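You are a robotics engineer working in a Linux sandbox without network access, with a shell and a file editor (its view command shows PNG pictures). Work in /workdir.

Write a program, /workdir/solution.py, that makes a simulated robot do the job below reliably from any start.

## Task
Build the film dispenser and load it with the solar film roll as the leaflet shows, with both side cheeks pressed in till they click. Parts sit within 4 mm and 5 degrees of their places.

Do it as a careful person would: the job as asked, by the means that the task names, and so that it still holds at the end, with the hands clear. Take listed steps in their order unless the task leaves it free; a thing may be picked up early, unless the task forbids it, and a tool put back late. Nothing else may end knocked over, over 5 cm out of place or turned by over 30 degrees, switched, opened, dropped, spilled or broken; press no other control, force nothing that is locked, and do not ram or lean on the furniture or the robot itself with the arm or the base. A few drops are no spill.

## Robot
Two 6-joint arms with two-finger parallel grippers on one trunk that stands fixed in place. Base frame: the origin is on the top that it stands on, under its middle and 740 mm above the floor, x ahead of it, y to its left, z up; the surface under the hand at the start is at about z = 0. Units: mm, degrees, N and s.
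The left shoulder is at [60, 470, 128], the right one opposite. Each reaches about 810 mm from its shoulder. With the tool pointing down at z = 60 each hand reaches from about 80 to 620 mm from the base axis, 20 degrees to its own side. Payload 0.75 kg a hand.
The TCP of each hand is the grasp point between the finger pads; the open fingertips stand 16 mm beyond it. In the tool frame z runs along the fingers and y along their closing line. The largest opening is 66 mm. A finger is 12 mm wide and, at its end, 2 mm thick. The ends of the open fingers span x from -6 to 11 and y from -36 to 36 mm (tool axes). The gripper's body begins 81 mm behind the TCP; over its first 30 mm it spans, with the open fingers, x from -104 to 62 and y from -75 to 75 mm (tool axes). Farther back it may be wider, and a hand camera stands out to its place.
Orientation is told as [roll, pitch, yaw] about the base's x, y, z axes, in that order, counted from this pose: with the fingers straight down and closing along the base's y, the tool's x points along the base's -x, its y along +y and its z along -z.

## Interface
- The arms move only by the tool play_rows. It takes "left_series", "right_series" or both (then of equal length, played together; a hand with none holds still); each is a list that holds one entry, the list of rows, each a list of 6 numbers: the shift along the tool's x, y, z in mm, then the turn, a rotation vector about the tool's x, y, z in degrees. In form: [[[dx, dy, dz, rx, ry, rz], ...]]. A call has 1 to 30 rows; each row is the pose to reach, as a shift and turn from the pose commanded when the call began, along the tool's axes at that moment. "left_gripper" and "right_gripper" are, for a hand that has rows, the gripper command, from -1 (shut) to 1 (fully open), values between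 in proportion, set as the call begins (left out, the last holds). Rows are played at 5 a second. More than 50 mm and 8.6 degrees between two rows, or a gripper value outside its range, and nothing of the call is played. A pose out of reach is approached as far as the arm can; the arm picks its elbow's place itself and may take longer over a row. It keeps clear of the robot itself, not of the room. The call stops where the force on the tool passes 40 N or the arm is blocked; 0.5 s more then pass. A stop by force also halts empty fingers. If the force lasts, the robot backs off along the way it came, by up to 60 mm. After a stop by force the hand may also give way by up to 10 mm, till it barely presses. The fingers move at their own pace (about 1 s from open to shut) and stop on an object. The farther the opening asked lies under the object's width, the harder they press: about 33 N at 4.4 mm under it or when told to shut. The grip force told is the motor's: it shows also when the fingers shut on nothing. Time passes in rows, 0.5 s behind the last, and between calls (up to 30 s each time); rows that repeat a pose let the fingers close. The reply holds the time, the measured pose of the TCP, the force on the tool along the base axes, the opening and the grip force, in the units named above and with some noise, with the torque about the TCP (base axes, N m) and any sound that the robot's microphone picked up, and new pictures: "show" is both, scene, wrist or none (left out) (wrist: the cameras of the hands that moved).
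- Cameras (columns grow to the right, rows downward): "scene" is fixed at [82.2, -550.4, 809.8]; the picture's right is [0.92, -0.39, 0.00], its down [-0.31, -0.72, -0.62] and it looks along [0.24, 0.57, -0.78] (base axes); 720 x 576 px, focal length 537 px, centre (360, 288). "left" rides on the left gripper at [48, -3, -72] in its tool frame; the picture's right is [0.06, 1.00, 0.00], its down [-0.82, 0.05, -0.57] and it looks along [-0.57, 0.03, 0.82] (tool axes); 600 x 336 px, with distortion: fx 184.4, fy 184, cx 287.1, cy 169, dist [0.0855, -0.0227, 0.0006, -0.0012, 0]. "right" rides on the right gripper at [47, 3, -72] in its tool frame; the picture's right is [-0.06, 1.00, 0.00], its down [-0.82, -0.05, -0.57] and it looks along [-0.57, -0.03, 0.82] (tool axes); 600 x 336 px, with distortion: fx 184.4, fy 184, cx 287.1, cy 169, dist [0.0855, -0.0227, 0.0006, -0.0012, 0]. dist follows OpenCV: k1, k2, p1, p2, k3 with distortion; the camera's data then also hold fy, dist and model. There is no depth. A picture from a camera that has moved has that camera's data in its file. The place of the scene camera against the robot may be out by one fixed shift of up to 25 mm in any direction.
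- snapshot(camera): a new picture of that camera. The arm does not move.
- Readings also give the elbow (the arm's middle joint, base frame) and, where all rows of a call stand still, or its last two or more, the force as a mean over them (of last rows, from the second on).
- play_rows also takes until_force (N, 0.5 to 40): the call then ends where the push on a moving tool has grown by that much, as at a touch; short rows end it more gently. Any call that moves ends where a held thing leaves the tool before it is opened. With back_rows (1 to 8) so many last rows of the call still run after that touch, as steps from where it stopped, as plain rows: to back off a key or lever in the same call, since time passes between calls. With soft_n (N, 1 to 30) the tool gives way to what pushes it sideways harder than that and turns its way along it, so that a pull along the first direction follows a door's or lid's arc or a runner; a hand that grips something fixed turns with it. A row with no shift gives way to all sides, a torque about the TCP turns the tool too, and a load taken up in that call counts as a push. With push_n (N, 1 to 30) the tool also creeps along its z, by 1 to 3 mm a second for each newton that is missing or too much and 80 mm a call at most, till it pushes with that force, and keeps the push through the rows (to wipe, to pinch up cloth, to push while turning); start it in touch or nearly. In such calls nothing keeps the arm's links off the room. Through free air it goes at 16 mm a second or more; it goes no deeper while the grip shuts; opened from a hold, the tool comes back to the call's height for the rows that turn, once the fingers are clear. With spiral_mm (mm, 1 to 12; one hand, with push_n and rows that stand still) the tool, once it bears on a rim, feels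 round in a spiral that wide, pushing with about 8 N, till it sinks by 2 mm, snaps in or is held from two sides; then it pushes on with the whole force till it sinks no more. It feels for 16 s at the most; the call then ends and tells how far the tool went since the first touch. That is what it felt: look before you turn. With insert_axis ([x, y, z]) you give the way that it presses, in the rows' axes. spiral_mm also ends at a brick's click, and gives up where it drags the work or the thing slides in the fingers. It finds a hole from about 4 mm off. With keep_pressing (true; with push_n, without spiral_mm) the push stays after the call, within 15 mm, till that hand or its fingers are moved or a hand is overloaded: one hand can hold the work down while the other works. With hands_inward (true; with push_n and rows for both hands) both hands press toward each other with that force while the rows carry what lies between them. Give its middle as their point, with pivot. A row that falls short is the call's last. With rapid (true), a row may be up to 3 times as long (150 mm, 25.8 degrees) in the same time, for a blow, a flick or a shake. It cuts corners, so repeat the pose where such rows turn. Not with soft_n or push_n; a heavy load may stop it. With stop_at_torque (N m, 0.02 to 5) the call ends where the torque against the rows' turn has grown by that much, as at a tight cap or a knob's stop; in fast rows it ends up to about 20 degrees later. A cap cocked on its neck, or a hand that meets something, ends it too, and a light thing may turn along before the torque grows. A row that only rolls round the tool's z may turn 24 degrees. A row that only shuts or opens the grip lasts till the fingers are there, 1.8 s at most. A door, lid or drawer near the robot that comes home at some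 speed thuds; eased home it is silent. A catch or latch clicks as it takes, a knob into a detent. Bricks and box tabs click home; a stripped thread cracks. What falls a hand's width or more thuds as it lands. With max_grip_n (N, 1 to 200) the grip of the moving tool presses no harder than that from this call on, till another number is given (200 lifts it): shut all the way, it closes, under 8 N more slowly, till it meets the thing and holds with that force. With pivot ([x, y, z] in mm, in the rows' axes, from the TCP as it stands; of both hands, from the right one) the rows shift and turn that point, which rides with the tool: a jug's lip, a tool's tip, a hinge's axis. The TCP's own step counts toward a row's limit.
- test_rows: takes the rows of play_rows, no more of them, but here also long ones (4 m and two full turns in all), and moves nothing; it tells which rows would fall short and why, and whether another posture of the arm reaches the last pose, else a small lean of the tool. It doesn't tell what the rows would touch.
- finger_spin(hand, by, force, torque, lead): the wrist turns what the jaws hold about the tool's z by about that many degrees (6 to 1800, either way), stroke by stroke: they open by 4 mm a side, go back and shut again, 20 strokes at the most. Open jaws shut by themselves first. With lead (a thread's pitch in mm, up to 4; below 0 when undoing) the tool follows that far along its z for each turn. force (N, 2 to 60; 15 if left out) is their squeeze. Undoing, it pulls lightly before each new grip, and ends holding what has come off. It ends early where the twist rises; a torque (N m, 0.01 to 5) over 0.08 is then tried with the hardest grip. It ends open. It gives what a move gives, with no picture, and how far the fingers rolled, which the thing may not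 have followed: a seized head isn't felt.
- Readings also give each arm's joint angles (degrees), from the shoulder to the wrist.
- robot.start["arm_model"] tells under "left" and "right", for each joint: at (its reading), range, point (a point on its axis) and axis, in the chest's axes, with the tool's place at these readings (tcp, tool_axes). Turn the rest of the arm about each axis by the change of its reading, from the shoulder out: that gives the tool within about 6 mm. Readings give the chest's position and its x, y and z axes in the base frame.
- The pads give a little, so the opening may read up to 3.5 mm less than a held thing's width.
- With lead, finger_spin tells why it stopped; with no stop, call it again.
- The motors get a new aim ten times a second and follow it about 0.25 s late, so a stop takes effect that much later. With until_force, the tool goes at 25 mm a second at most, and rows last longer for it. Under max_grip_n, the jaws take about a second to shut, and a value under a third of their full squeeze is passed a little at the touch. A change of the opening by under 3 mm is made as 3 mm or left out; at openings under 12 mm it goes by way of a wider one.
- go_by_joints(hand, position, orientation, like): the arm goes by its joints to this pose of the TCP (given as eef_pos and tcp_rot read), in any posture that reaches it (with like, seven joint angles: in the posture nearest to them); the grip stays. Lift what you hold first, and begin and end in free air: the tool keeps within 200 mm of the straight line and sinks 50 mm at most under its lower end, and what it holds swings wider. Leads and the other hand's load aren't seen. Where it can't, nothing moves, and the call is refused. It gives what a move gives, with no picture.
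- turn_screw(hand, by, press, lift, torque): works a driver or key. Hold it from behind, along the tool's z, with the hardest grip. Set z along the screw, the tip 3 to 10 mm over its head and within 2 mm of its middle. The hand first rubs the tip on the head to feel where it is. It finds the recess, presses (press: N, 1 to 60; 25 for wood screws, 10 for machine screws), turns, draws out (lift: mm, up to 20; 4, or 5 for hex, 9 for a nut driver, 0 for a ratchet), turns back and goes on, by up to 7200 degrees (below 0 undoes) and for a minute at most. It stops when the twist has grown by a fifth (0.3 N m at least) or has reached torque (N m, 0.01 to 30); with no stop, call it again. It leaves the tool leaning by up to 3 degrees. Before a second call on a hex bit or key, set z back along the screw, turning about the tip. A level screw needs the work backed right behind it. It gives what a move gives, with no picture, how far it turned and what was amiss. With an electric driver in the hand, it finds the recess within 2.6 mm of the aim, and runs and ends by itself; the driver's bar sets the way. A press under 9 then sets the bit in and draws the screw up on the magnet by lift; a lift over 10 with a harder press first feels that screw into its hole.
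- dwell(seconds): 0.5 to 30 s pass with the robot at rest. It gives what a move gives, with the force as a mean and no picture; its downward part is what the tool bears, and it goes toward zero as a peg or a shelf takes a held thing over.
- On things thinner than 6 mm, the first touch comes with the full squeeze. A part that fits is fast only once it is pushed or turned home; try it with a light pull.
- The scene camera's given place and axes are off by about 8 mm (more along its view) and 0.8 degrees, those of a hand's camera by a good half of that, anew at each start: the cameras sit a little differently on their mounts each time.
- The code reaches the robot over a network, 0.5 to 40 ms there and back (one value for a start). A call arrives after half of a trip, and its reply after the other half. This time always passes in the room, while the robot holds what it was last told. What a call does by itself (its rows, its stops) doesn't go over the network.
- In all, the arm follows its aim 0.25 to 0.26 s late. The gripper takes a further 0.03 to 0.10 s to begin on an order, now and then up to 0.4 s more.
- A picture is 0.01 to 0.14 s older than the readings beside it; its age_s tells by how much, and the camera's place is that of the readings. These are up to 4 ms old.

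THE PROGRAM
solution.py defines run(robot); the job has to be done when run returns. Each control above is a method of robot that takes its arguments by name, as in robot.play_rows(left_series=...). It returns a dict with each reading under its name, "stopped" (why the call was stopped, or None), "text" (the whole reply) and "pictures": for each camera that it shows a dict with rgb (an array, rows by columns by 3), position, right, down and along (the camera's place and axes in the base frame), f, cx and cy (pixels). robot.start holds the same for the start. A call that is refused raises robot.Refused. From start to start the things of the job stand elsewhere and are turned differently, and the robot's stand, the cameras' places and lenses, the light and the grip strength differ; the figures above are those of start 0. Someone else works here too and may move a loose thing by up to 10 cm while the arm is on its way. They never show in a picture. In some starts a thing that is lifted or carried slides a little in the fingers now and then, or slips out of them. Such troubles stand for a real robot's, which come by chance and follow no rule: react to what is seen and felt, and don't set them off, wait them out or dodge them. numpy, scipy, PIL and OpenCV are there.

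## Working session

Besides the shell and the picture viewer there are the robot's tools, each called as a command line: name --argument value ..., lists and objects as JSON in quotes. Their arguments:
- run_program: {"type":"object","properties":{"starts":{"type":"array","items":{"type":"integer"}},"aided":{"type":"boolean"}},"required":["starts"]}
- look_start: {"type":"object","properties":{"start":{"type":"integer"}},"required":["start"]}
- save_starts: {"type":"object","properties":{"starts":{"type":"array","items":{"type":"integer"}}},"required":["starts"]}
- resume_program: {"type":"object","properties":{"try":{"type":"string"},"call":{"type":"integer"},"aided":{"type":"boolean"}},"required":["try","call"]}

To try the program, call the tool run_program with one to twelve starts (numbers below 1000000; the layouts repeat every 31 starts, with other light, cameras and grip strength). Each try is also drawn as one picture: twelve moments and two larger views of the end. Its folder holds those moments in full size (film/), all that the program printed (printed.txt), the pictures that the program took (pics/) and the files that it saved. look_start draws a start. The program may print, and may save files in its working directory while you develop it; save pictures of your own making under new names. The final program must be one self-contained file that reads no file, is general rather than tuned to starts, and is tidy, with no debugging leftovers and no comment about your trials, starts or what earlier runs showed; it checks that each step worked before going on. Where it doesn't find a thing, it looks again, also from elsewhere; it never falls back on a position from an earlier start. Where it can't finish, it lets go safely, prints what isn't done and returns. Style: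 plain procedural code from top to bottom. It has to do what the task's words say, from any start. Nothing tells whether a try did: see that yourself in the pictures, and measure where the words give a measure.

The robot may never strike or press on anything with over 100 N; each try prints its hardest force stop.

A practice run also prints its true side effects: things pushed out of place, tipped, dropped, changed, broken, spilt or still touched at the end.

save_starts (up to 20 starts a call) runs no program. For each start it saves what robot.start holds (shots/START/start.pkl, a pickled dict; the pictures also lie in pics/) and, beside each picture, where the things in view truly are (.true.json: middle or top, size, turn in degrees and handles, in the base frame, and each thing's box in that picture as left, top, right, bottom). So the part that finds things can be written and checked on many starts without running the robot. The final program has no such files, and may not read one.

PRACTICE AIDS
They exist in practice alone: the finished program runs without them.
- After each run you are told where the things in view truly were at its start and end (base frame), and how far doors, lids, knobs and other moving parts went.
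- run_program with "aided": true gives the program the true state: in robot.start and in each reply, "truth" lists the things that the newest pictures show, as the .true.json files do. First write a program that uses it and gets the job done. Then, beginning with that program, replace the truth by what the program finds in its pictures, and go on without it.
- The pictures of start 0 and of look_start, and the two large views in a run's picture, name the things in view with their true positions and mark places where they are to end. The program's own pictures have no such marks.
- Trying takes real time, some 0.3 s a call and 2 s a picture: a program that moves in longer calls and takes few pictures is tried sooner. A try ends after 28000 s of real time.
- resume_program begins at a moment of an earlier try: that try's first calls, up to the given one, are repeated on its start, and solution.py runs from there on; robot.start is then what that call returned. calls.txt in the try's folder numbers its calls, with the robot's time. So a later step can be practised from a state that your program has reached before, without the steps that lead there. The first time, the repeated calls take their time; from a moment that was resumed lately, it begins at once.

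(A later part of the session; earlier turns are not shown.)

```bash
cd /workdir && cat src/6_survey.py src/7_job.py
```

```text
# ---------------------------------------------------------------- what is to be found

def rod_pattern(colour, radius, height):
    flank = (radius + 7, radius + 20)
    return Record(period=180, extent=(150, radius + 14), rest=shift(0, 0, height), layers=[
        (colour, height, [(1, (0, 116), (3 - radius, radius - 3)), (-0.4, (0, 116), flank),
                          (-0.4, (0, 116), (-flank[1], -flank[0])), (-0.2, (126, 156), (-radius, radius))])])


BASE_PATTERN = Record(period=360, extent=(80, 60), rest=np.eye(4), layers=[
    (YELLOW, PLATE_TOP, [(0.5, (0, 108), (-89, -77)), (-0.3, (0, 108), (-66, -40)), (-0.2, (116, 146), (-89, -77))]),
    (GREY, PLATE_TOP, [(0.5, (0, 112), (-68, 86)), (-0.3, (0, 150), (99, 114)), (-0.2, (158, 173), (-90, 90))])])
LEAFLET_PATTERN = Record(period=360, extent=(150, 80), rest=np.eye(4), layers=[
    (WHITE, 0, [(0.4, (0, 205), (-92, -72)), (-0.4, (0, 205), (-122, -102))]),
    (WHITE, 90, [(0.6, (0, 205), (-60, -34)), (-0.6, (218, 260), (-60, -34))])])
STANDING_CHEEK_PATTERN = Record(period=180, extent=(90, 30), rest=turn(Z, 90) @ shift(0, 0, 9 + CHEEK_FOOT), layers=[
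    (BLUE, 33, [(0.6, (0, 72), (-4, 4)), (-0.2, (0, 72), (14, 32)), (-0.2, (0, 72), (-32, -14)),
                (-0.2, (84, 110), (-6, 6))]),
    (BLUE, 85, [(0.4, (0, 12), (-4, 4)), (-0.4, (24, 70), (-6, 6))])])


def way_to_lie(shape, pattern, spread):
    return Record(shape=shape, pattern=pattern, spread=spread)


def rod_kind(name, shape, radius, levels, **handling):
    lies = [way_to_lie(shape, rod_pattern(shape.colour[0], radius, level), (12, 8, 8, 0.01, 3, 3)) for level in levels]
    return Record(name=name, shape=shape, lies=lies, width=2 * radius, round=True,
                  spread_at_rest=(5, 8, 2, 0.01, 0.7, 2), spread_in_hand=(5, 1.5, 3, 0.01, 3, 1), **handling)


def roller_kind(name, colour, gates):
    return rod_kind(name, roller_shape(colour), ROLLER_RADIUS, (15, 45, 72), balls=ROLLER_BALLS, pinch=9,
                    slides=(0, -20, 20, -40, 40), gates=gates, play=(1.6, 1.5, 0.6, 0.8))


# pinch: how far short of the part's origin the TCP stays; slides: how far off its middle it may be held;
# gates: the heights over its seat at which it is lined up; play: how exactly, in x, y, yaw and tilt
SIDE_CHEEK = Record(name='side cheek', shape=CHEEK, width=27, round=False, spread_at_rest=(8, 8, 2, 0.7, 0.7, 2),
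                    lies=[way_to_lie(CHEEK_IN_STAND, STANDING_CHEEK_PATTERN, (8, 8, 3, 1, 2, 3))],
                    spread_in_hand=(3, 1.5, 3, 1.5, 3, 2), balls=CHEEK_BALLS, pinch=8, slides=(0,), gates=(45, 20),
                    play=(1.2, 1.5, 0.8, 1))
CARRYING_ROLLER = roller_kind('carrying roller', WHITE, (108, 28))
GUIDE_ROLLER = roller_kind('guide roller', YELLOW, (104, 28))
BRAKE_ROLLER = roller_kind('brake roller', BLACK, (55, 29))
FILM = rod_kind('film roll', FILM_ROLL, FILM_RADIUS, (31, 75), balls=FILM_BALLS, pinch=2, slides=(0,),
                gates=(105, 91), play=(1.6, 3, 1.5, 1))
DISPENSER = Record(name='base', lies=[way_to_lie(None, BASE_PATTERN, (8, 8, 2, 0.3, 0.3, 3))])
STAND_UP_LEAFLET = Record(name='leaflet', lies=[way_to_lie(LEAFLET, LEAFLET_PATTERN, (20, 20, 1, 0.3, 0.3, 5))])
BASE_SPREAD = (3, 3, 2, 0.3, 0.3, 0.8)

PIN_HEIGHT = PLATE_TOP + NOTCH_FLOOR + PIN_RADIUS
FILM_HEIGHT = PIN_HEIGHT + np.sqrt((FILM_RADIUS + ROLLER_RADIUS) ** 2 - INNER_NOTCH ** 2)
SPARE_NOTCHES = shift(0, CHANNEL_Y + OUTER_NOTCH, PIN_HEIGHT)
STEPS = [(SIDE_CHEEK, [shift(side * CHANNEL_X, CHANNEL_Y, PLATE_TOP + CHEEK_FOOT) for side in (-1, 1)]),
         (CARRYING_ROLLER, [shift(0, CHANNEL_Y + side * INNER_NOTCH, PIN_HEIGHT) for side in (-1, 1)]),
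         (GUIDE_ROLLER, [shift(0, CHANNEL_Y - OUTER_NOTCH, PIN_HEIGHT)]),
         (FILM, [shift(0, CHANNEL_Y, FILM_HEIGHT)]),
         (BRAKE_ROLLER, [shift(0, CHANNEL_Y, FILM_HEIGHT + FILM_RADIUS + ROLLER_RADIUS)])]


def new_thing(kind, shape):
    """A thing has no pose while its place is unknown, and after it has become part of the base's shape."""
    return Record(kind=kind, shape=shape, pose=None, last_seen=None, seat=None, clicked=False)


def new_world(robot):
    arms = [Record(name=name, errors=np.zeros(12), load=None, claims=[], tint=None, finger_margin=5)
            for name in SHOULDERS]
    base, leaflet = new_thing(DISPENSER, BASE), new_thing(STAND_UP_LEAFLET, LEAFLET)
    parts = [new_thing(kind, kind.shape) for kind, seats in STEPS for _ in seats]
    world = Record(robot=robot, arms=arms, base=base, leaflet=leaflet, parts=parts, things=[base, leaflet, *parts],
                   random=np.random.default_rng(0), floor=HIGH_FLOOR, heard='')
    read(world, robot.start)
    for arm in arms:
        arm.aim = at_rest(arm)
    return world


# ---------------------------------------------------------------- survey and calibration

ERROR_SPREAD = np.array([1, 1, 1.5, 2.5, 2.5, 2.5, 4, 4, 4, 0.5, 0.5, 0.5])
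SWEEP = [(-15, 290, -85), (5, 350, 0), (50, 350, 0), (35, 330, -85), (70, 300, 85)]  # azimuth, radius, roll


def sweep(world, arm):
    """Pictures of the arm's side of the table, from above everything that stands on it."""
    side, views = np.sign(-SHOULDERS[arm.name][Y]), []
    for azimuth, radius, roll in SWEEP:
        pose = (shift(*SHOULDERS[arm.name][:2], 0) @ turn(Z, side * azimuth) @ shift(radius, 0, 310)
                @ turn(Y, 180) @ turn(Z, side * roll))
        travel(world, arm, joints_for(arm, pose))
        views.append(look(world, arm))
    if arm.tint is None:
        arm.tint = table_tint([view.image for view in views])
        for view in views:
            view.colours = relative_colours(view.image, arm.tint)
    return views


def sight_base(world, view, pose, reaches):
    """Where the base lies as this view alone sees it, or None."""
    found, = fit([view], [guess(BASE, pose, (25, 25, 25, 5, 5, 6))], [], reaches, view)
    if found.share < 0.6 or found.count < 60:
        return None
    weights = inv(np.linalg.cholesky(found.covariance + np.diag((0.7 * VIEW_SPREAD) ** 2)))
    return Record(view=view, seen_as=inv(view.camera) @ found.pose, weights=weights, count=found.count)


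def calibrate(world, sightings, views):
    """Finds the errors of both arms, and the base's place, that explain all sightings of the base."""
    def unpack(values):
        return dict(zip(SHOULDERS, values[:24].reshape(2, 12))), shift(*values[24:26], 0) @ turn(Z, values[26])

    def misses(values):
        errors, base = unpack(values)
        seen = [sighting.weights @ unstep(inv(base) @ set_camera(sighting.view, errors[sighting.view.arm.name])
                                          @ sighting.seen_as) for sighting in sightings]
        return np.concatenate([values[:24] / np.tile(ERROR_SPREAD, 2), *seen])

    base = world.base.pose
    start = np.r_[world.arms[0].errors, world.arms[1].errors, base[:2, 3], np.degrees(np.arctan2(base[Y, X], base[X, X]))]
    solution = least_squares(misses, start, loss='cauchy', f_scale=3)
    errors, world.base.pose = unpack(solution.x)
    for arm in world.arms:
        arm.errors = errors[arm.name]
        arm.q = arm.reading + arm.errors[:6]
    for view in views:
        set_camera(view, view.arm.errors)
    return norm(solution.fun[24:].reshape(-1, 6), axis=1)


def first_sighting(world, views):
    for place in search(views, BASE_PATTERN, [], 3):
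        sightings = [sight_base(world, view, place.pose, (16, 12, 8, 6, 4, 3)) for view in views]
        if any(sightings):
            world.base.pose = place.pose
            return max(filter(None, sightings), key=lambda sighting: sighting.count)
    raise Trouble('the base was not found')


def flat(pose):
    return shift(pose[X, 3], pose[Y, 3], 0) @ turn(Z, np.degrees(np.arctan2(pose[Y, X], pose[X, X])))


def locate(world, thing, views):
    """Searches the views for a thing: where it was last seen, then in each way that it may lie."""
    others = scenery(world, thing)
    for lie in thing.kind.lies:
        guesses = [guess(lie.shape or thing.shape, place.pose, lie.spread)
                   for place in search(views, lie.pattern, others, 2)]
        if thing.last_seen is not None and lie is thing.kind.lies[0]:
            guesses.append(guess(thing.shape, thing.last_seen, lie.spread))
        found = max([fit(views, [item], others)[0] for item in guesses], key=merit, default=None)
        report('locate ' + thing.kind.name, found, True)
        if found and found.count > 110 and found.share > 0.6 and found.support > 0.35:
            thing.pose, thing.shape = flat(found.pose) if thing is world.base else found.pose, found.shape
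            return True
    return False


def lose(thing):
    thing.last_seen, thing.pose = thing.pose, None


def find_again(world, thing):
    """Looks round the place where a thing was last seen, then over the whole table."""
    arms, views = [arm for arm in world.arms if not arm.load], []
    world.floor = HIGH_FLOOR
    if thing.last_seen is not None:
        arm = min(arms, key=lambda arm: norm(thing.last_seen[:3, 3] - SHOULDERS[arm.name]))
        area = guess(BASE, flat(thing.last_seen), BASE_SPREAD)
        while len(views) < 6 and not (len(views) > 2 and locate(world, thing, views)):
            views.append(look_at(world, arm, [area], scenery(world, thing), views, 260))
        park(world, arm)
    for arm in arms:
        if thing.pose is None:
            views += sweep(world, arm)
            park(world, arm)
            locate(world, thing, views)
    if thing.pose is None:
        thing.last_seen = None
        raise Trouble(f'the {thing.kind.name} was not found')
    world.floor = LOW_FLOOR


def survey(world):
    views, sightings = [], []
    park(world, world.arms[1])
    for arm in world.arms:
        own = sweep(world, arm)
        park(world, arm)
        views += own
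        sightings.append(first_sighting(world, own))
        calibrate(world, sightings, views)
    sightings = list(filter(None, [sight_base(world, view, world.base.pose, (14, 10, 6, 4, 3)) for view in views]))
    calibrate(world, sightings, views)
    locate(world, world.leaflet, views)
    for arm in world.arms:
        for _ in range(6):
            views.append(look_at(world, arm, [guess(BASE, world.base.pose, BASE_SPREAD)], scenery(world, world.base),
                                 [sighting.view for sighting in sightings], 230))
            sightings += filter(None, [sight_base(world, views[-1], world.base.pose, (12, 8, 6, 4, 3))])
            misses = calibrate(world, sightings, views)
        park(world, arm)
        arm.finger_margin = 1.5
    note('calibration', misses.round(1))
    for part in world.parts:
        locate(world, part, views)
    world.floor = LOW_FLOOR


# ---------------------------------------------------------------- choosing how to hold a part

BACK_OFF = 70  # from a part, before it is taken and after it is let go


def stance(world, arm, part, pose, grip, rise, width, roll_cost):
    """The easiest way for an arm to hold a part at a pose, and to raise it or to leave it there."""
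    rolls = np.arange(-48, 49, 6) if part.kind.round else [0]
    flips, rolls = np.array(list(product((0, 180), rolls))).T
    turns = turn(Z, flips) @ turn(X, rolls)
    tools = pose @ turns @ inv(grip)
    postures = joints_for(arm, np.array([tools, shift(0, 0, rise / 2) @ tools, shift(0, 0, rise) @ tools,
                                         *[pose @ turns @ shift(0, 0, BACK_OFF * k) @ inv(grip) for k in (0.4, 1)]]))
    room = joint_room(postures).min(0)
    fits = np.flatnonzero((room > 0) & (abs(postures - postures[0]).max((0, 2)) < 60))
    if not len(fits):
        return None
    floor = min(0, pose[Z, 3] - part.kind.width / 2) - 2
    gaps = clearance(world, arm, postures[:, fits], part, width, floor, loaded=False).min(0)
    costs = roll_cost * abs(rolls[fits]) + 2 * np.maximum(9 - room[fits], 0) + 8 * np.maximum(4 - gaps, 0)
    costs[gaps < -2] = np.inf
    best = fits[costs.argmin()]
    return Record(turn=turns[best], postures=postures[:, best], cost=costs.min()) if costs.min() < np.inf else None


def approach_width(kind):
    return min(OPEN, kind.width + 20)


def release_width(kind):
    return min(OPEN, kind.width + 8)


def stance_at_seat(world, arm, part, seat, grip):
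    return stance(world, arm, part, world.base.pose @ seat, grip, part.kind.gates[0], release_width(part.kind), 0.7)


def plan_carry(world, part, source, seat):
    """The arm and the grip that serve best both at the source and at the seat."""
    kind, best = part.kind, Record(cost=np.inf)
    grips = sorted((0.7 * abs(lean) + 0.8 * max(-lean, 0) + 0.5 * abs(along), lean, along)
                   for lean, along in product(range(-20, 61, 5), kind.slides))
    for (cost, lean, along), arm in product(grips, world.arms):
        if cost > best.cost:
            break
        grip = inv(shift(along, 0, 0) @ turn(Y, 180 - lean) @ shift(0, 0, -kind.pinch))
        take = stance(world, arm, part, source, grip, BACK_OFF, approach_width(kind), 2.0)
        leave = take and stance_at_seat(world, arm, part, seat, grip)
        if leave and cost + take.cost + leave.cost < best.cost:
            best = Record(arm=arm, part=part, seat=seat, grip=grip, take=take, cost=cost + take.cost + leave.cost)
            best.note = lean, along, take.turn, leave.turn  # DEV
    return best


def choose_plan(world, kind, seat):
    """The best next carry for a seat. A roller may change hands by way of the spare notches."""
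    parts = [part for part in world.parts if part.kind is kind and part.pose is not None]
    plans = [plan_carry(world, part, part.pose, seat) for part in parts]
    if kind.balls is ROLLER_BALLS and min(plan.cost for plan in plans) > 50:
        for part in parts:
            plans.append(plan_carry(world, part, part.pose, SPARE_NOTCHES))
            plans[-1].cost += 30 + plan_carry(world, part, world.base.pose @ SPARE_NOTCHES, seat).cost
    plan = min(plans, key=lambda plan: plan.cost)
    if plan.cost == np.inf:
        raise Trouble(f'no hand can bring the {kind.name} to its seat')
    return plan


# ---------------------------------------------------------------- taking a part

def holds(arm, kind):
    return abs(arm.width - kind.width + 2) < 4.5


def take(world, plan):
    arm, part, kind = plan.arm, plan.part, plan.part.kind
    travel(world, arm, plan.take.postures[-1])
    settle(world, arm, part.pose @ plan.take.turn @ shift(0, 0, BACK_OFF) @ inv(plan.grip), 2)
    found, = firm_fit(world, [look(world, arm)], [guess(part.shape, part.pose, kind.spread_at_rest)],
                      scenery(world, part))
    report('above', found)
    if not borne_out(found) or norm(found.pose[:3, 3] - part.pose[:3, 3]) > 15:
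        lose(part)
        raise Trouble(f'the {kind.name} is not where it was')
    part.pose = found.pose
    held = part.pose @ plan.take.turn
    set_fingers(world, arm, approach_width(kind))
    settle(world, arm, held @ shift(0, 0, 40) @ inv(plan.grip), 1.5)
    try:
        approach(world, arm, held @ inv(plan.grip))
        set_fingers(world, arm, 0)
        note('shut', arm.width, unstep(plan.grip @ inv(held) @ tool_pose(arm)))
        if not holds(arm, kind):
            raise Trouble(f'the fingers missed the {kind.name}')
    except Trouble:
        lose(part)
        raise
    offset = unstep(inv(plan.grip) @ inv(tool_pose(arm)) @ held) * (1, 0, 1, 0, 1, 0)
    arm.load, arm.grip, arm.source, part.shape = part, plan.grip @ step(offset), tool_pose(arm), kind.shape
    arm.goal, arm.setbacks = plan.seat, 0
    slide(world, arm, shift(0, 0, BACK_OFF) @ tool_pose(arm), 10)
    if kind is not FILM:
        spread = (18 if kind.round else 3, *kind.spread_in_hand[1:])
        found, = firm_fit(world, [look(world, arm)], [guess(part.shape, part.pose, spread)], scenery(world, part))
        report('lifted', found)
        note('grip', unstep(inv(part.pose) @ found.pose))
        if borne_out(found) and norm(found.pose[:3, 3] - part.pose[:3, 3]) > 15:
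            arm.grip = inv(tool_pose(arm)) @ found.pose


def let_go(world, arm):
    part, arm.load = arm.load, None
    set_fingers(world, arm, release_width(part.kind))
    slide(world, arm, part.pose @ shift(0, 0, BACK_OFF) @ inv(arm.grip), 10)
    set_fingers(world, arm, OPEN)


def put_back(world, arm):
    """Lays the held part down where it was taken from."""
    part = arm.load
    travel(world, arm, joints_for(arm, shift(0, 0, BACK_OFF) @ arm.source))
    with suppress(Trouble):
        approach(world, arm, arm.source)
    let_go(world, arm)
    lose(part)


# ---------------------------------------------------------------- putting a part into its seat

def sight(world, arm, part, spread):
    """Both hands look at a part and the base. Gives their poses as this arm would have to reach for them."""
    views = [look(world, each) for each in (arm, other_arm(world, arm))]
    found, base = firm_fit(world, views, [guess(part.shape, part.pose, spread),
                                          guess(world.base.shape, world.base.pose, BASE_SPREAD)],
                           scenery(world, part, world.base))
    report('part', found)
    report('base', base)
    if not borne_out(base):
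        lose(world.base)
        raise Trouble('the base is not where it was')
    world.base.pose = flat(base.pose)
    return found, base.pose


def line_up(world, arm, seat, way, height, slack):
    """Brings the held part to a height over its seat. Gives the tool's pose for the seat itself."""
    part = arm.load
    for _ in range(4):
        found, base = sight(world, arm, part, part.kind.spread_in_hand)
        if not borne_out(found):
            raise Trouble(f'the {part.kind.name} cannot be made out in the hand')
        arm.grip = inv(tool_pose(arm)) @ found.pose
        over = base @ seat @ shift(0, 0, height) @ way
        miss = unstep(inv(over) @ found.pose)
        note('miss', miss)
        faults = [*miss[:2], miss[5], norm(miss[3 + part.kind.round:5])]
        if norm(np.divide(faults, part.kind.play)) < slack and abs(miss[Z]) < 3 * slack:
            break
        settle(world, arm, over @ inv(arm.grip), 0.4, 8)
    return base @ seat @ way @ inv(arm.grip)


def enter_channel(world, arm, home):
    """The channel is hardly longer than the cheek. So one corner goes in first and finds the end wall."""
    corner, wall = shift(0, -75, -CHEEK_FOOT), END_WALL_TOP - PLATE_TOP
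    for along, over_wall, tilt in ((3, 4, 4), (3, -5, 4), (-2.5, -5, 4), (-2.5, -6, 0)):
        cheek = home @ arm.grip @ shift(0, along, wall + over_wall) @ corner @ turn(X, tilt) @ inv(corner)
        approach(world, arm, cheek @ inv(arm.grip))
        note('enter', unstep(inv(cheek) @ tool_pose(arm) @ arm.grip))


def press_home(world, arm, home):
    """Presses a cheek down, harder and harder, until it clicks."""
    q = joints_for(arm, home)
    middle, half = friction_band(arm, q)
    for force in (6, 12, 18, 24, 30, 35):
        if 'snap' not in world.heard:
            give = give_under(arm, q, (0, 0, -force))
            aim = q - arm.errors[:6] + middle + give + np.clip(give, -half, half)
            play(world, arm, [*np.linspace(arm.aim, aim, 4)[1:], aim, aim, aim])
            note('press', force, unstep(inv(home @ arm.grip) @ tool_pose(arm) @ arm.grip), world.heard)
    play(world, arm, list(np.linspace(arm.aim, at_rest(arm), 5)[1:]))
    if 'snap' not in world.heard:
        raise Trouble('the side cheek did not click')
    arm.load.clicked = True


def put_in(world, arm, seat):
    part, kind = arm.load, arm.load.kind
    leave = stance_at_seat(world, arm, part, seat, arm.grip)
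    if not leave:
        raise Trouble(f'the {arm.name} hand cannot bring the {kind.name} to its seat')
    travel(world, arm, leave.postures[2])
    arm.claims = list(leave.postures)
    targets = [guess(kind.shape, world.base.pose @ seat @ shift(0, 0, gate), kind.spread_in_hand) for gate in kind.gates]
    look_at(world, other_arm(world, arm), targets + [guess(world.base.shape, world.base.pose, BASE_SPREAD)],
            scenery(world, part, world.base))
    arm.claims = []
    home = line_up(world, arm, seat, leave.turn, kind.gates[0], 1.8)
    approach(world, arm, shift(0, 0, kind.gates[1]) @ home)
    home = line_up(world, arm, seat, leave.turn, kind.gates[1], 1)
    world.heard = ''
    if kind is SIDE_CHEEK:
        enter_channel(world, arm, home)
    approach(world, arm, shift(0, 0, -1) @ home)
    note('in', (tool_pose(arm) - home)[:3, 3], world.heard)
    if kind is SIDE_CHEEK:
        press_home(world, arm, home)
    let_go(world, arm)
    part.pose = world.base.pose @ seat
    found, base = sight(world, arm, part, (1.5, 4, 4, 0.01 if kind.round else 2, 2, 2))
    note('seated', unstep(inv(base @ seat) @ found.pose))
    part.pose = world.base.pose @ inv(base) @ found.pose
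    if not borne_out(found) or not sits_in(world, part, seat):
        lose(part)
        raise Trouble(f'the {kind.name} was not seen to sit in its seat')


def sits_in(world, part, seat):
    lies, belongs = (apply(pose, part.kind.balls[:, :3]) for pose in (part.pose, world.base.pose @ seat))
    return norm(lies[:, None] - belongs, axis=2).min(1).max() < 7 and (part.kind.round or part.clicked)
```

```bash
cd /workdir && cat src/9_run.py src/dev.py build.sh; ls runs tools; cat tools/off.py tools/v.py
```

```text
# ---------------------------------------------------------------- the job

ATTEMPTS = 9


def withdraw(world):
    """Takes both hands clear of the work, with whatever they still hold."""
    for arm in sorted(world.arms, key=lambda arm: -tool_pose(arm)[Z, 3]):
        arm.claims = []
        if arm.load and not holds(arm, arm.load.kind):
            lose(arm.load)
            arm.load = None
        if not arm.load and arm.width < OPEN - 3:
            set_fingers(world, arm, arm.width + 8)
        tool = tool_pose(arm)
        if tool[Z, 3] < 170 and (arm.load or arm.width < OPEN - 3 or clearance(world, arm, arm.q) < 15):
            clear = shift(0, 0, 175 - tool[Z, 3]) @ tool if arm.load else tool @ shift(0, 0, -BACK_OFF)
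            path = straight_path(arm, tool, clear, 10)
            path = path[np.minimum.accumulate(joint_room(path)) > min(-2, joint_room(arm.q))]
            if len(path):
                follow(world, arm, path)
        if not arm.load and arm.width < OPEN - 3:
            set_fingers(world, arm, OPEN)
        park(world, arm)


def install(world, kind, seat):
    """Brings a part of the kind into the seat, beginning anew after each mishap."""
    parts = [part for part in world.parts if part.kind is kind and part.seat is None]
    for _ in range(ATTEMPTS):
        try:
            withdraw(world)
            for thing in (world.base, *parts):
                if thing.pose is None:
                    find_again(world, thing)
            for part in parts:
                if sits_in(world, part, seat):
                    part.pose, part.seat = None, seat
                    world.base.shape = join([world.base.shape, placed(kind.shape, seat)])
                    return
            arm = next((arm for arm in world.arms if arm.load), None)
            if arm:
                arm.setbacks += 1
            if arm and arm.setbacks > 2 and kind.round:
                put_back(world, arm)
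                continue
            if not arm:
                plan = choose_plan(world, kind, seat)
                note_plan(plan)
                arm = plan.arm
                take(world, plan)
            put_in(world, arm, arm.goal)
        except Trouble as trouble:
            print(f'While fitting the {kind.name}: {trouble}.')
    raise Trouble(f'the {kind.name} could not be fitted')


def run(robot):
    world = new_world(robot)
    survey(world)
    for kind, seats in STEPS:
        supply = [part.pose[:3, 3] for part in world.parts if part.kind is kind and part.pose is not None]
        shoulder = SHOULDERS['right' if supply and supply[0][Y] < 0 else 'left']
        for seat in sorted(seats, key=lambda seat: -norm((world.base.pose @ seat)[:3, 3] - shoulder)):
            install(world, kind, seat)
    withdraw(world)


# ================= DEV HARNESS (not part of the final program)
import pickle, time, traceback
np.set_printoptions(precision=2, suppress=True, linewidth=170)
LOG = []
class Spy:
    def __init__(self, robot): self.r = robot; self.start = robot.start; self.Refused = robot.Refused; LOG.append(('start', {}, robot.start, time.process_time()))
    def __getattr__(self, name):
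        f = getattr(self.r, name)
        def call(**kw):
            reply = f(**kw); LOG.append((name, kw, reply, time.process_time())); return reply
        return call
_run = run
def fmt(x): return ' '.join(f'{v:.1f}' for v in np.ravel(x)) if isinstance(x, np.ndarray) else str(x)
TEXT = []
_print = print
def print(*a): TEXT.append(f'{len(LOG) - 1} ' + ' '.join(map(str, a))); _print(TEXT[-1][:600])
def note(*a): TEXT.append(f'  {len(LOG) - 1} ' + ' '.join(map(fmt, a)))
def report(tag, f, absolute=False):
    if f is None: return note(tag, None)
    note(tag, unstep(f.pose) if absolute else f.change, f'n{f.count} sh{f.share:.2f} sup{f.support:.2f} sd', f.spread[:3])
def note_plan(p):
    ro = lambda m: int(round(np.degrees(np.arcsin(m[2, 1]))))
    note('PLAN', p.part.kind.name, p.arm.name, round(p.cost), 'lean/slide/rolls', p.note[0], p.note[1], ro(p.note[2]), ro(p.note[3]), 'SPARE' * (p.seat is SPARE_NOTCHES))
WORLD = []; NOTES = {}
_new_world = new_world
def new_world(robot):
    WORLD.append(_new_world(robot)); return WORLD[0]
_taken_view = taken_view
def taken_view(world, arm, picture):
    import sys
    f = sys._getframe(1); names = []
    while f and len(names) < 6: names.append(f.f_code.co_name); f = f.f_back
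    NOTES[len(LOG) - 1] = dict(where=names, poses=[t.pose for t in world.things], seats=[p.seat for p in world.parts], stand=[p.shape is CHEEK_IN_STAND for p in world.parts],
        loads=[(next(i for i, p in enumerate(world.parts) if p is a.load), a.grip) if a.load else None for a in world.arms])
    return _taken_view(world, arm, picture)
def run(robot):
    t = time.process_time()
    try: _run(Spy(robot))
    except Exception: note(traceback.format_exc()); print('FAILED', traceback.format_exc()[-250:])
    finally:
        print('calls', len(LOG), 'pictures', sum(len(x[2].get('pictures', {})) for x in LOG), 'cpu', round(time.process_time() - t), 'time', LOG[-1][2].get('time'))
        open('notes.txt', 'w').write('\n'.join(TEXT) + '\n')
        pickle.dump((LOG, NOTES, [(a.errors, a.tint) for a in WORLD[0].arms]), open('log.pkl', 'wb'))
#!/bin/sh
cd /workdir/src; cat [1-9]_*.py > ../sol.py
if [ "$1" = final ]; then cp ../sol.py ../solution.py; else cat ../sol.py dev.py $1 > ../solution.py; fi
cd ..; python3 -c "import solution"
runs:
002_start1
004_start1
005_start1
005_start2
006_start1
006_start12
006_start21
007_start1
008_start1
009_start0
009_start1
009_start23
010_start12
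011_start12
012_start12
013_start12
013_start15
013_start2
013_start30

tools:
an1.py
an2.py
an3.py
body.py
calib.py
cams.py
cheekfit.py
col.py
crop.py
det.py
ed.py
ends.py
exlib.py
exlib2.py
film.py
fing.py
fingfit.py
grid.py
kin.py
misc.py
mont.py
off.py
paths.py
plan.py
rect.py
refit.py
sh.py
show.py
sights.py
t1.py
tab.py
tab2.py
v.py
vis.py
x1.py
import sys,pickle,glob,time; sys.path[:0]=['/workdir','/workdir/tools']
import sol; from sol import *
sol.note=sol.report=sol.note_plan=lambda *a:None
from tab2 import truth
np.set_printoptions(precision=2,suppress=True,linewidth=190)
def load(run):
    if '_' not in run: run=sorted(glob.glob(f'/workdir/runs/*_start{run}'))[-1].split('/')[-1]
    D=pickle.load(open(f'/workdir/runs/{run}/log.pkl','rb'))
    L,N,E=D if isinstance(D,tuple) else (D,{},None)
    w=new_world(Record(start=L[0][2])); w.log=L; w.notes=N; w.truth=truth(int(run.split('start')[1])%31); V=[]
    if E is None:
        import re; t=open(f'/workdir/runs/{run}/printed.txt').read().split('\n'); E=[(np.array(x.strip('[] ').split(),float),None) for x in t[3:5]]
    for a,(e,t) in zip(w.arms,E): a.errors=e; a.tint=t; a.finger_margin=1.5
    for i,(name,kw,r,_) in enumerate(L[1:],1):
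        read(w,r)
        for a in w.arms:
            if a.name in r.get('pictures',{}): v=taken_view(w,a,r['pictures'][a.name]); v.rgb=r['pictures'][a.name]['rgb']; v.call=i; v.note=N.get(i); v.truth=r.get('truth'); V.append(v)
    for a in w.arms:
        if a.tint is None:
            a.tint=table_tint([v.image for v in V if v.arm is a][:5])
            for v in V:
                if v.arm is a: v.colours=relative_colours(v.image,a.tint)
    return w,V
def restore(w,v):
    for t,p in zip(w.things,v.note['poses']): t.pose=p
    for p,s,k in zip(w.parts,v.note['seats'],v.note['stand']): p.seat=s; p.shape=CHEEK_IN_STAND if k else p.kind.shape
    w.base.shape=join([BASE]+[placed(p.kind.shape,p.seat) for p in w.parts if p.seat is not None])
def by_call(V,*calls): return [next(v for v in V if v.call==c) for c in calls]
def true_poses(w,name,things=None):
    out=[]
    for t in things or w.truth:
        if name in t['name']:
            c=list(t['centre'])
            if name in('base','leaflet'): c[2]=0
            if 'cheek' in name: c[2]+=CHEEK_FOOT-60
            out.append(shift(*c)@turn(Z,t['yaw']))
    return out
def draw(v,items,sc=1.5,scen=(),gamma=.8,label=''):
    im=cv2.resize((255*(v.rgb[...,::-1]/255.)**gamma).astype('uint8'),None,fx=sc,fy=sc,interpolation=cv2.INTER_CUBIC)
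    for it in items:
        e=outline(v,it[0],it[1],it[2] if len(it)>2 else scen)
        if not len(e.pixels): continue
        r,q=match_edges(v,e,3)
        for u,n,a,b in zip(e.pixels,e.normals,r,q):
            cv2.circle(im,tuple(np.round(((u+.5)*sc-.5)*16).astype(int)),int(9*sc),(0,255,0) if b>.25 and abs(a)<1.2 else (0,160,255) if b>.25 else (0,0,255),-1,cv2.LINE_AA,4)
    cv2.putText(im,f'{v.call} {v.arm.name[0]} {label}',(4,14),0,.5,(0,0,255)); return im
def mosaic(ims,cols,f='/workdir/view/c.png'):
    ims=list(ims)
    while len(ims)%cols: ims.append(np.zeros_like(ims[0]))
    cv2.imwrite(f,np.vstack([np.hstack(ims[i:i+cols]) for i in range(0,len(ims),cols)]))
def ortho(V,h=10):
    P=np.dstack([TABLE_GRID,np.full(TABLE_GRID.shape[:2],h)]); tot=0; wt=0
    for v in V:
        s=apply(inv(v.camera),P); px=project(v.lens,s); k=((s[...,2]>40)&in_picture(px,2)&(sample(v.depth,px/4)>s[...,2]))*1e5*(v.camera[2,3])/norm(s,axis=-1).clip(200)**3
        tot=tot+k[...,None]*sample(v.image,px); wt=wt+k
    return (tot/(wt[...,None]+.05)).clip(0,255).astype('uint8')[...,::-1].transpose(1,0,2)[::-1,::-1].copy()
# v.py RUN cols scale call.. : the views with the outlines that the program expected
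from off import *
w,V=load(sys.argv[1]); ims=[]
for v in by_call(V,*map(int,sys.argv[4:])):
    restore(w,v); items=[(t.shape,t.pose,scenery(w,t)) for t in w.things if t.pose is not None and t is not w.leaflet]
    ims.append(draw(v,items,float(sys.argv[3])))
mosaic(ims,int(sys.argv[2]))
```

run_program --starts '[12,2,30,0,5,9]' --aided true

```text
start 12: the program ran to its end; ended at 818 s after 355 calls; force stops 0; side effects: none; picture: runs/014_start12/film.png
truly, at the start (base frame, mm): dispenser base middle [260.0, -44.0, 12.0], turned -163.0 degrees; carrying roller middle [108.0, 220.0, 11.0], turned 150.0 degrees; guide roller middle [313.0, 300.0, 20.0], turned -90.0 degrees; brake roller middle [368.0, 300.0, 20.0], turned -90.0 degrees; carrying roller middle [552.0, 391.0, 11.0], turned -90.0 degrees; solar film roll middle [425.0, -446.0, 27.0], turned -6.0 degrees; side cheek middle [405.0, -275.0, 69.0], turned -90.0 degrees; side cheek middle [405.0, -345.0, 69.0], turned -90.0 degrees; dispenser leaflet middle [590.0, 17.0, 133.0], turned -84.0 degrees
truly, at the end (base frame, mm): dispenser base middle [260.0, -44.0, 12.0], turned -163.0 degrees; carrying roller middle [266.0, -68.0, 43.0], turned 17.0 degrees; guide roller middle [242.0, 10.0, 43.0], turned 17.0 degrees; brake roller middle [262.0, -47.0, 111.0], turned 17.0 degrees; carrying roller middle [253.0, -26.0, 43.0], turned 17.0 degrees; solar film roll middle [260.0, -47.0, 74.0], turned -163.0 degrees; side cheek middle [139.0, -85.0, 69.0], turned 17.0 degrees; side cheek middle [383.0, -9.0, 69.0], turned -163.0 degrees; roller wax tub middle [650.0, 530.0, 45.0], turned -72.0 degrees; core plug box middle [660.0, -540.0, 26.0], turned -99.0 degrees
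355 calls 356 pictures 103 cpu 68 time 818.4

start 2: the program ran to its end; ended at 1055 s after 513 calls; force stops 0; side effects: none; picture: runs/014_start2/film.png
truly, at the start (base frame, mm): dispenser base middle [334.0, -65.0, 12.0], turned 20.0 degrees; carrying roller middle [146.0, 220.0, 11.0], turned -58.0 degrees; guide roller middle [363.0, 250.0, 20.0], turned -90.0 degrees; brake roller middle [418.0, 250.0, 20.0], turned -90.0 degrees; carrying roller middle [473.0, 250.0, 20.0], turned -90.0 degrees; solar film roll middle [295.0, -380.0, 36.0], turned -90.0 degrees; side cheek middle [455.0, -325.0, 69.0], turned -90.0 degrees; side cheek middle [455.0, -395.0, 69.0], turned -90.0 degrees; dispenser leaflet middle [654.0, -83.0, 133.0], turned -88.0 degrees
truly, at the end (base frame, mm): dispenser base middle [334.0, -65.0, 12.0], turned 20.0 degrees; carrying roller middle [325.0, -42.0, 43.0], turned 20.0 degrees; guide roller middle [354.0, -119.0, 43.0], turned 20.0 degrees; brake roller middle [335.0, -63.0, 111.0], turned 20.0 degrees; carrying roller middle [342.0, -84.0, 43.0], turned -160.0 degrees; solar film roll middle [336.0, -62.0, 73.0], turned -160.0 degrees; side cheek middle [213.0, -106.0, 69.0], turned -160.0 degrees; side cheek middle [454.0, -20.0, 69.0], turned -160.0 degrees; roller wax tub middle [700.0, 480.0, 45.0], turned -72.0 degrees
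173 While fitting the side cheek: something is in the way of the right hand.
213 While fitting the side cheek: something is in the way of the right hand.
513 calls 514 pictures 152 cpu 93 time 1055.2

start 30: the program ran to its end; ended at 979 s after 367 calls; force stops 0; side effects: none; picture: runs/014_start30/film.png
truly, at the start (base frame, mm): dispenser base middle [443.0, -27.0, 12.0], turned 90.0 degrees; carrying roller middle [265.0, 377.0, 11.0], turned 85.0 degrees; guide roller middle [363.0, 350.0, 20.0], turned -90.0 degrees; brake roller middle [418.0, 350.0, 20.0], turned -90.0 degrees; carrying roller middle [508.0, 277.0, 11.0], turned 88.0 degrees; solar film roll middle [221.0, -280.0, 34.0], turned 18.0 degrees; side cheek middle [455.0, -225.0, 69.0], turned -90.0 degrees; side cheek middle [455.0, -295.0, 69.0], turned -90.0 degrees; dispenser leaflet middle [663.0, 21.0, 133.0], turned -86.0 degrees
truly, at the end (base frame, mm): dispenser base middle [443.0, -27.0, 12.0], turned 90.0 degrees; carrying roller middle [265.0, 377.0, 11.0], turned 85.0 degrees; guide roller middle [363.0, 350.0, 20.0], turned -90.0 degrees; brake roller middle [418.0, 350.0, 20.0], turned -90.0 degrees; carrying roller middle [508.0, 277.0, 11.0], turned 88.0 degrees; solar film roll middle [221.0, -280.0, 34.0], turned 18.0 degrees; side cheek middle [439.0, -155.0, 69.0], turned -90.0 degrees; side cheek middle [441.0, 101.0, 69.0], turned -90.0 degrees; dispenser leaflet middle [663.0, 21.0, 133.0], turned -86.0 degrees; roller wax tub middle [700.0, 580.0, 45.0], turned -72.0 degrees
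66 While fitting the side cheek: the side cheek is not where it was.
81 While fitting the side cheek: the side cheek is not where it was.
186 While fitting the carrying roller: something is in the way of the left hand.
207 While fitting the carrying roller: something is in the way of the left hand.
235 While fitting the carrying roller: something is in the way of the left hand.
257 While fitting the carrying roller: something is in the way of the left hand.
280 While fitting the carrying roller: something is in the way of the left hand.
299 While fitting the carrying roller: something is in the way of the left hand.
322 While fitting the carrying roller: something is in the way of the left hand.
343 While fitting the carrying roller: something is in the way of the left hand.
367 While fitting the carrying roller: something is in the way of the left hand.
367 FAILED on.py", line 1333, in run
    install(world, kind, seat)
    ~~~~~~~^^^^^^^^^^^^^^^^^^^
  File "solution.py", line 1323, in install
    raise Trouble(f'the {kind.name} could not be fitted')
<run_path>.Trouble: the carrying roller could not be fitted

367 calls 368 pictures 88 cpu 90 time 979.0

start 0: the program ran to its end; ended at 560 s after 177 calls; force stops 0; side effects: fd cheek0 is still touched; picture: runs/014_start0/film.png
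truly, at the start (base frame, mm): dispenser base middle [275.0, -67.0, 12.0], turned 173.0 degrees; carrying roller middle [218.0, 287.0, 11.0], turned -92.0 degrees; guide roller middle [313.0, 300.0, 20.0], turned -90.0 degrees; brake roller middle [368.0, 300.0, 20.0], turned -90.0 degrees; carrying roller middle [423.0, 300.0, 20.0], turned -90.0 degrees; solar film roll middle [178.0, -311.0, 34.0], turned 160.0 degrees; side cheek middle [405.0, -275.0, 69.0], turned -90.0 degrees; side cheek middle [405.0, -345.0, 69.0], turned -90.0 degrees; dispenser leaflet middle [597.0, -6.0, 133.0], turned -85.0 degrees
truly, at the end (base frame, mm): dispenser base middle [275.0, -67.0, 12.0], turned 173.0 degrees; carrying roller middle [218.0, 287.0, 11.0], turned -92.0 degrees; guide roller middle [313.0, 300.0, 20.0], turned -90.0 degrees; brake roller middle [368.0, 300.0, 20.0], turned -90.0 degrees; carrying roller middle [423.0, 300.0, 20.0], turned -90.0 degrees; solar film roll middle [178.0, -311.0, 34.0], turned 160.0 degrees; side cheek middle [399.0, -84.0, 115.0], turned -7.0 degrees; side cheek middle [405.0, -345.0, 69.0], turned -90.0 degrees; dispenser leaflet middle [597.0, -6.0, 133.0], turned -85.0 degrees
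80 While fitting the side cheek: the side cheek cannot be made out in the hand.
91 While fitting the side cheek: the side cheek cannot be made out in the hand.
105 While fitting the side cheek: the side cheek cannot be made out in the hand.
115 While fitting the side cheek: the side cheek cannot be made out in the hand.
126 While fitting the side cheek: the side cheek cannot be made out in the hand.
137 While fitting the side cheek: the side cheek cannot be made out in the hand.
157 While fitting the side cheek: the side cheek cannot be made out in the hand.
167 While fitting the side cheek: the side cheek cannot be made out in the hand.
177 While fitting the side cheek: the side cheek cannot be made out in the hand.
177 FAILED olution.py", line 1333, in run
    install(world, kind, seat)
    ~~~~~~~^^^^^^^^^^^^^^^^^^^
  File "solution.py", line 1323, in install
    raise Trouble(f'the {kind.name} could not be fitted')
<run_path>.Trouble: the side cheek could not be fitted

177 calls 178 pictures 60 cpu 79 time 560.5

start 5: the program ran to its end; ended at 1016 s after 436 calls; force stops 0; side effects: none; picture: runs/014_start5/film.png
truly, at the start (base frame, mm): dispenser base middle [363.0, -103.0, 12.0], turned -84.0 degrees; carrying roller middle [184.0, 156.0, 11.0], turned 93.0 degrees; guide roller middle [363.0, 250.0, 20.0], turned -90.0 degrees; brake roller middle [418.0, 250.0, 20.0], turned -90.0 degrees; carrying roller middle [547.0, 282.0, 11.0], turned 101.0 degrees; solar film roll middle [126.0, -153.0, 27.0], turned 108.0 degrees; side cheek middle [455.0, -325.0, 69.0], turned -90.0 degrees; side cheek middle [455.0, -395.0, 69.0], turned -90.0 degrees; dispenser leaflet middle [664.0, -104.0, 133.0], turned -92.0 degrees
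truly, at the end (base frame, mm): dispenser base middle [363.0, -103.0, 12.0], turned -84.0 degrees; carrying roller middle [388.0, -101.0, 43.0], turned 96.0 degrees; guide roller middle [363.0, 250.0, 20.0], turned -90.0 degrees; brake roller middle [418.0, 250.0, 20.0], turned -90.0 degrees; carrying roller middle [343.0, -104.0, 43.0], turned 97.0 degrees; solar film roll middle [126.0, -153.0, 27.0], turned 108.0 degrees; side cheek middle [351.0, 25.0, 69.0], turned -84.0 degrees; side cheek middle [380.0, -229.0, 69.0], turned 96.0 degrees; dispenser leaflet middle [664.0, -104.0, 133.0], turned -92.0 degrees
184 While fitting the carrying roller: the base is not where it was.
278 While fitting the carrying roller: the carrying roller cannot be made out in the hand.
289 While fitting the carrying roller: the carrying roller cannot be made out in the hand.
330 While fitting the carrying roller: the left hand cannot reach there.
370 While fitting the carrying roller: the carrying roller cannot be made out in the hand.
373 While fitting the carrying roller: the left hand cannot bring the carrying roller to its seat.
373 While fitting the carrying roller: the left hand cannot bring the carrying roller to its seat.
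436 FAILED on.py", line 1333, in run
    install(world, kind, seat)
    ~~~~~~~^^^^^^^^^^^^^^^^^^^
  File "solution.py", line 1323, in install
    raise Trouble(f'the {kind.name} could not be fitted')
<run_path>.Trouble: the carrying roller could not be fitted

436 calls 437 pictures 123 cpu 106 time 1016.0

start 9: the program ran to its end; ended at 34 s after 14 calls; force stops 0; side effects: none; picture: runs/014_start9/film.png
truly, at the start (base frame, mm): dispenser base middle [305.0, -125.0, 12.0], turned 3.0 degrees; carrying roller middle [91.0, 190.0, 11.0], turned -93.0 degrees; guide roller middle [307.0, 3.0, 11.0], turned 179.0 degrees; brake roller middle [368.0, 200.0, 20.0], turned -90.0 degrees; carrying roller middle [551.0, 275.0, 11.0], turned 91.0 degrees; solar film roll middle [245.0, -430.0, 36.0], turned -90.0 degrees; side cheek middle [405.0, -375.0, 69.0], turned -90.0 degrees; side cheek middle [405.0, -445.0, 69.0], turned -90.0 degrees; dispenser leaflet middle [608.0, -101.0, 133.0], turned -86.0 degrees
truly, at the end (base frame, mm): dispenser base middle [305.0, -125.0, 12.0], turned 3.0 degrees; carrying roller middle [91.0, 190.0, 11.0], turned -93.0 degrees; guide roller middle [307.0, 3.0, 11.0], turned 179.0 degrees; brake roller middle [368.0, 200.0, 20.0], turned -90.0 degrees; carrying roller middle [551.0, 275.0, 11.0], turned 91.0 degrees; solar film roll middle [245.0, -430.0, 36.0], turned -90.0 degrees; side cheek middle [405.0, -375.0, 69.0], turned -90.0 degrees; side cheek middle [405.0, -445.0, 69.0], turned -90.0 degrees; roller wax tub middle [650.0, 430.0, 45.0], turned -72.0 degrees; core plug box middle [660.0, -640.0, 26.0], turned -99.0 degrees
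14 FAILED 1027, in survey
    sightings.append(first_sighting(world, own))
                     ~~~~~~~~~~~~~~^^^^^^^^^^^^
  File "solution.py", line 972, in first_sighting
    raise Trouble('the base was not found')
<run_path>.Trouble: the base was not found

14 calls 15 pictures 8 cpu 3 time 34.4
```

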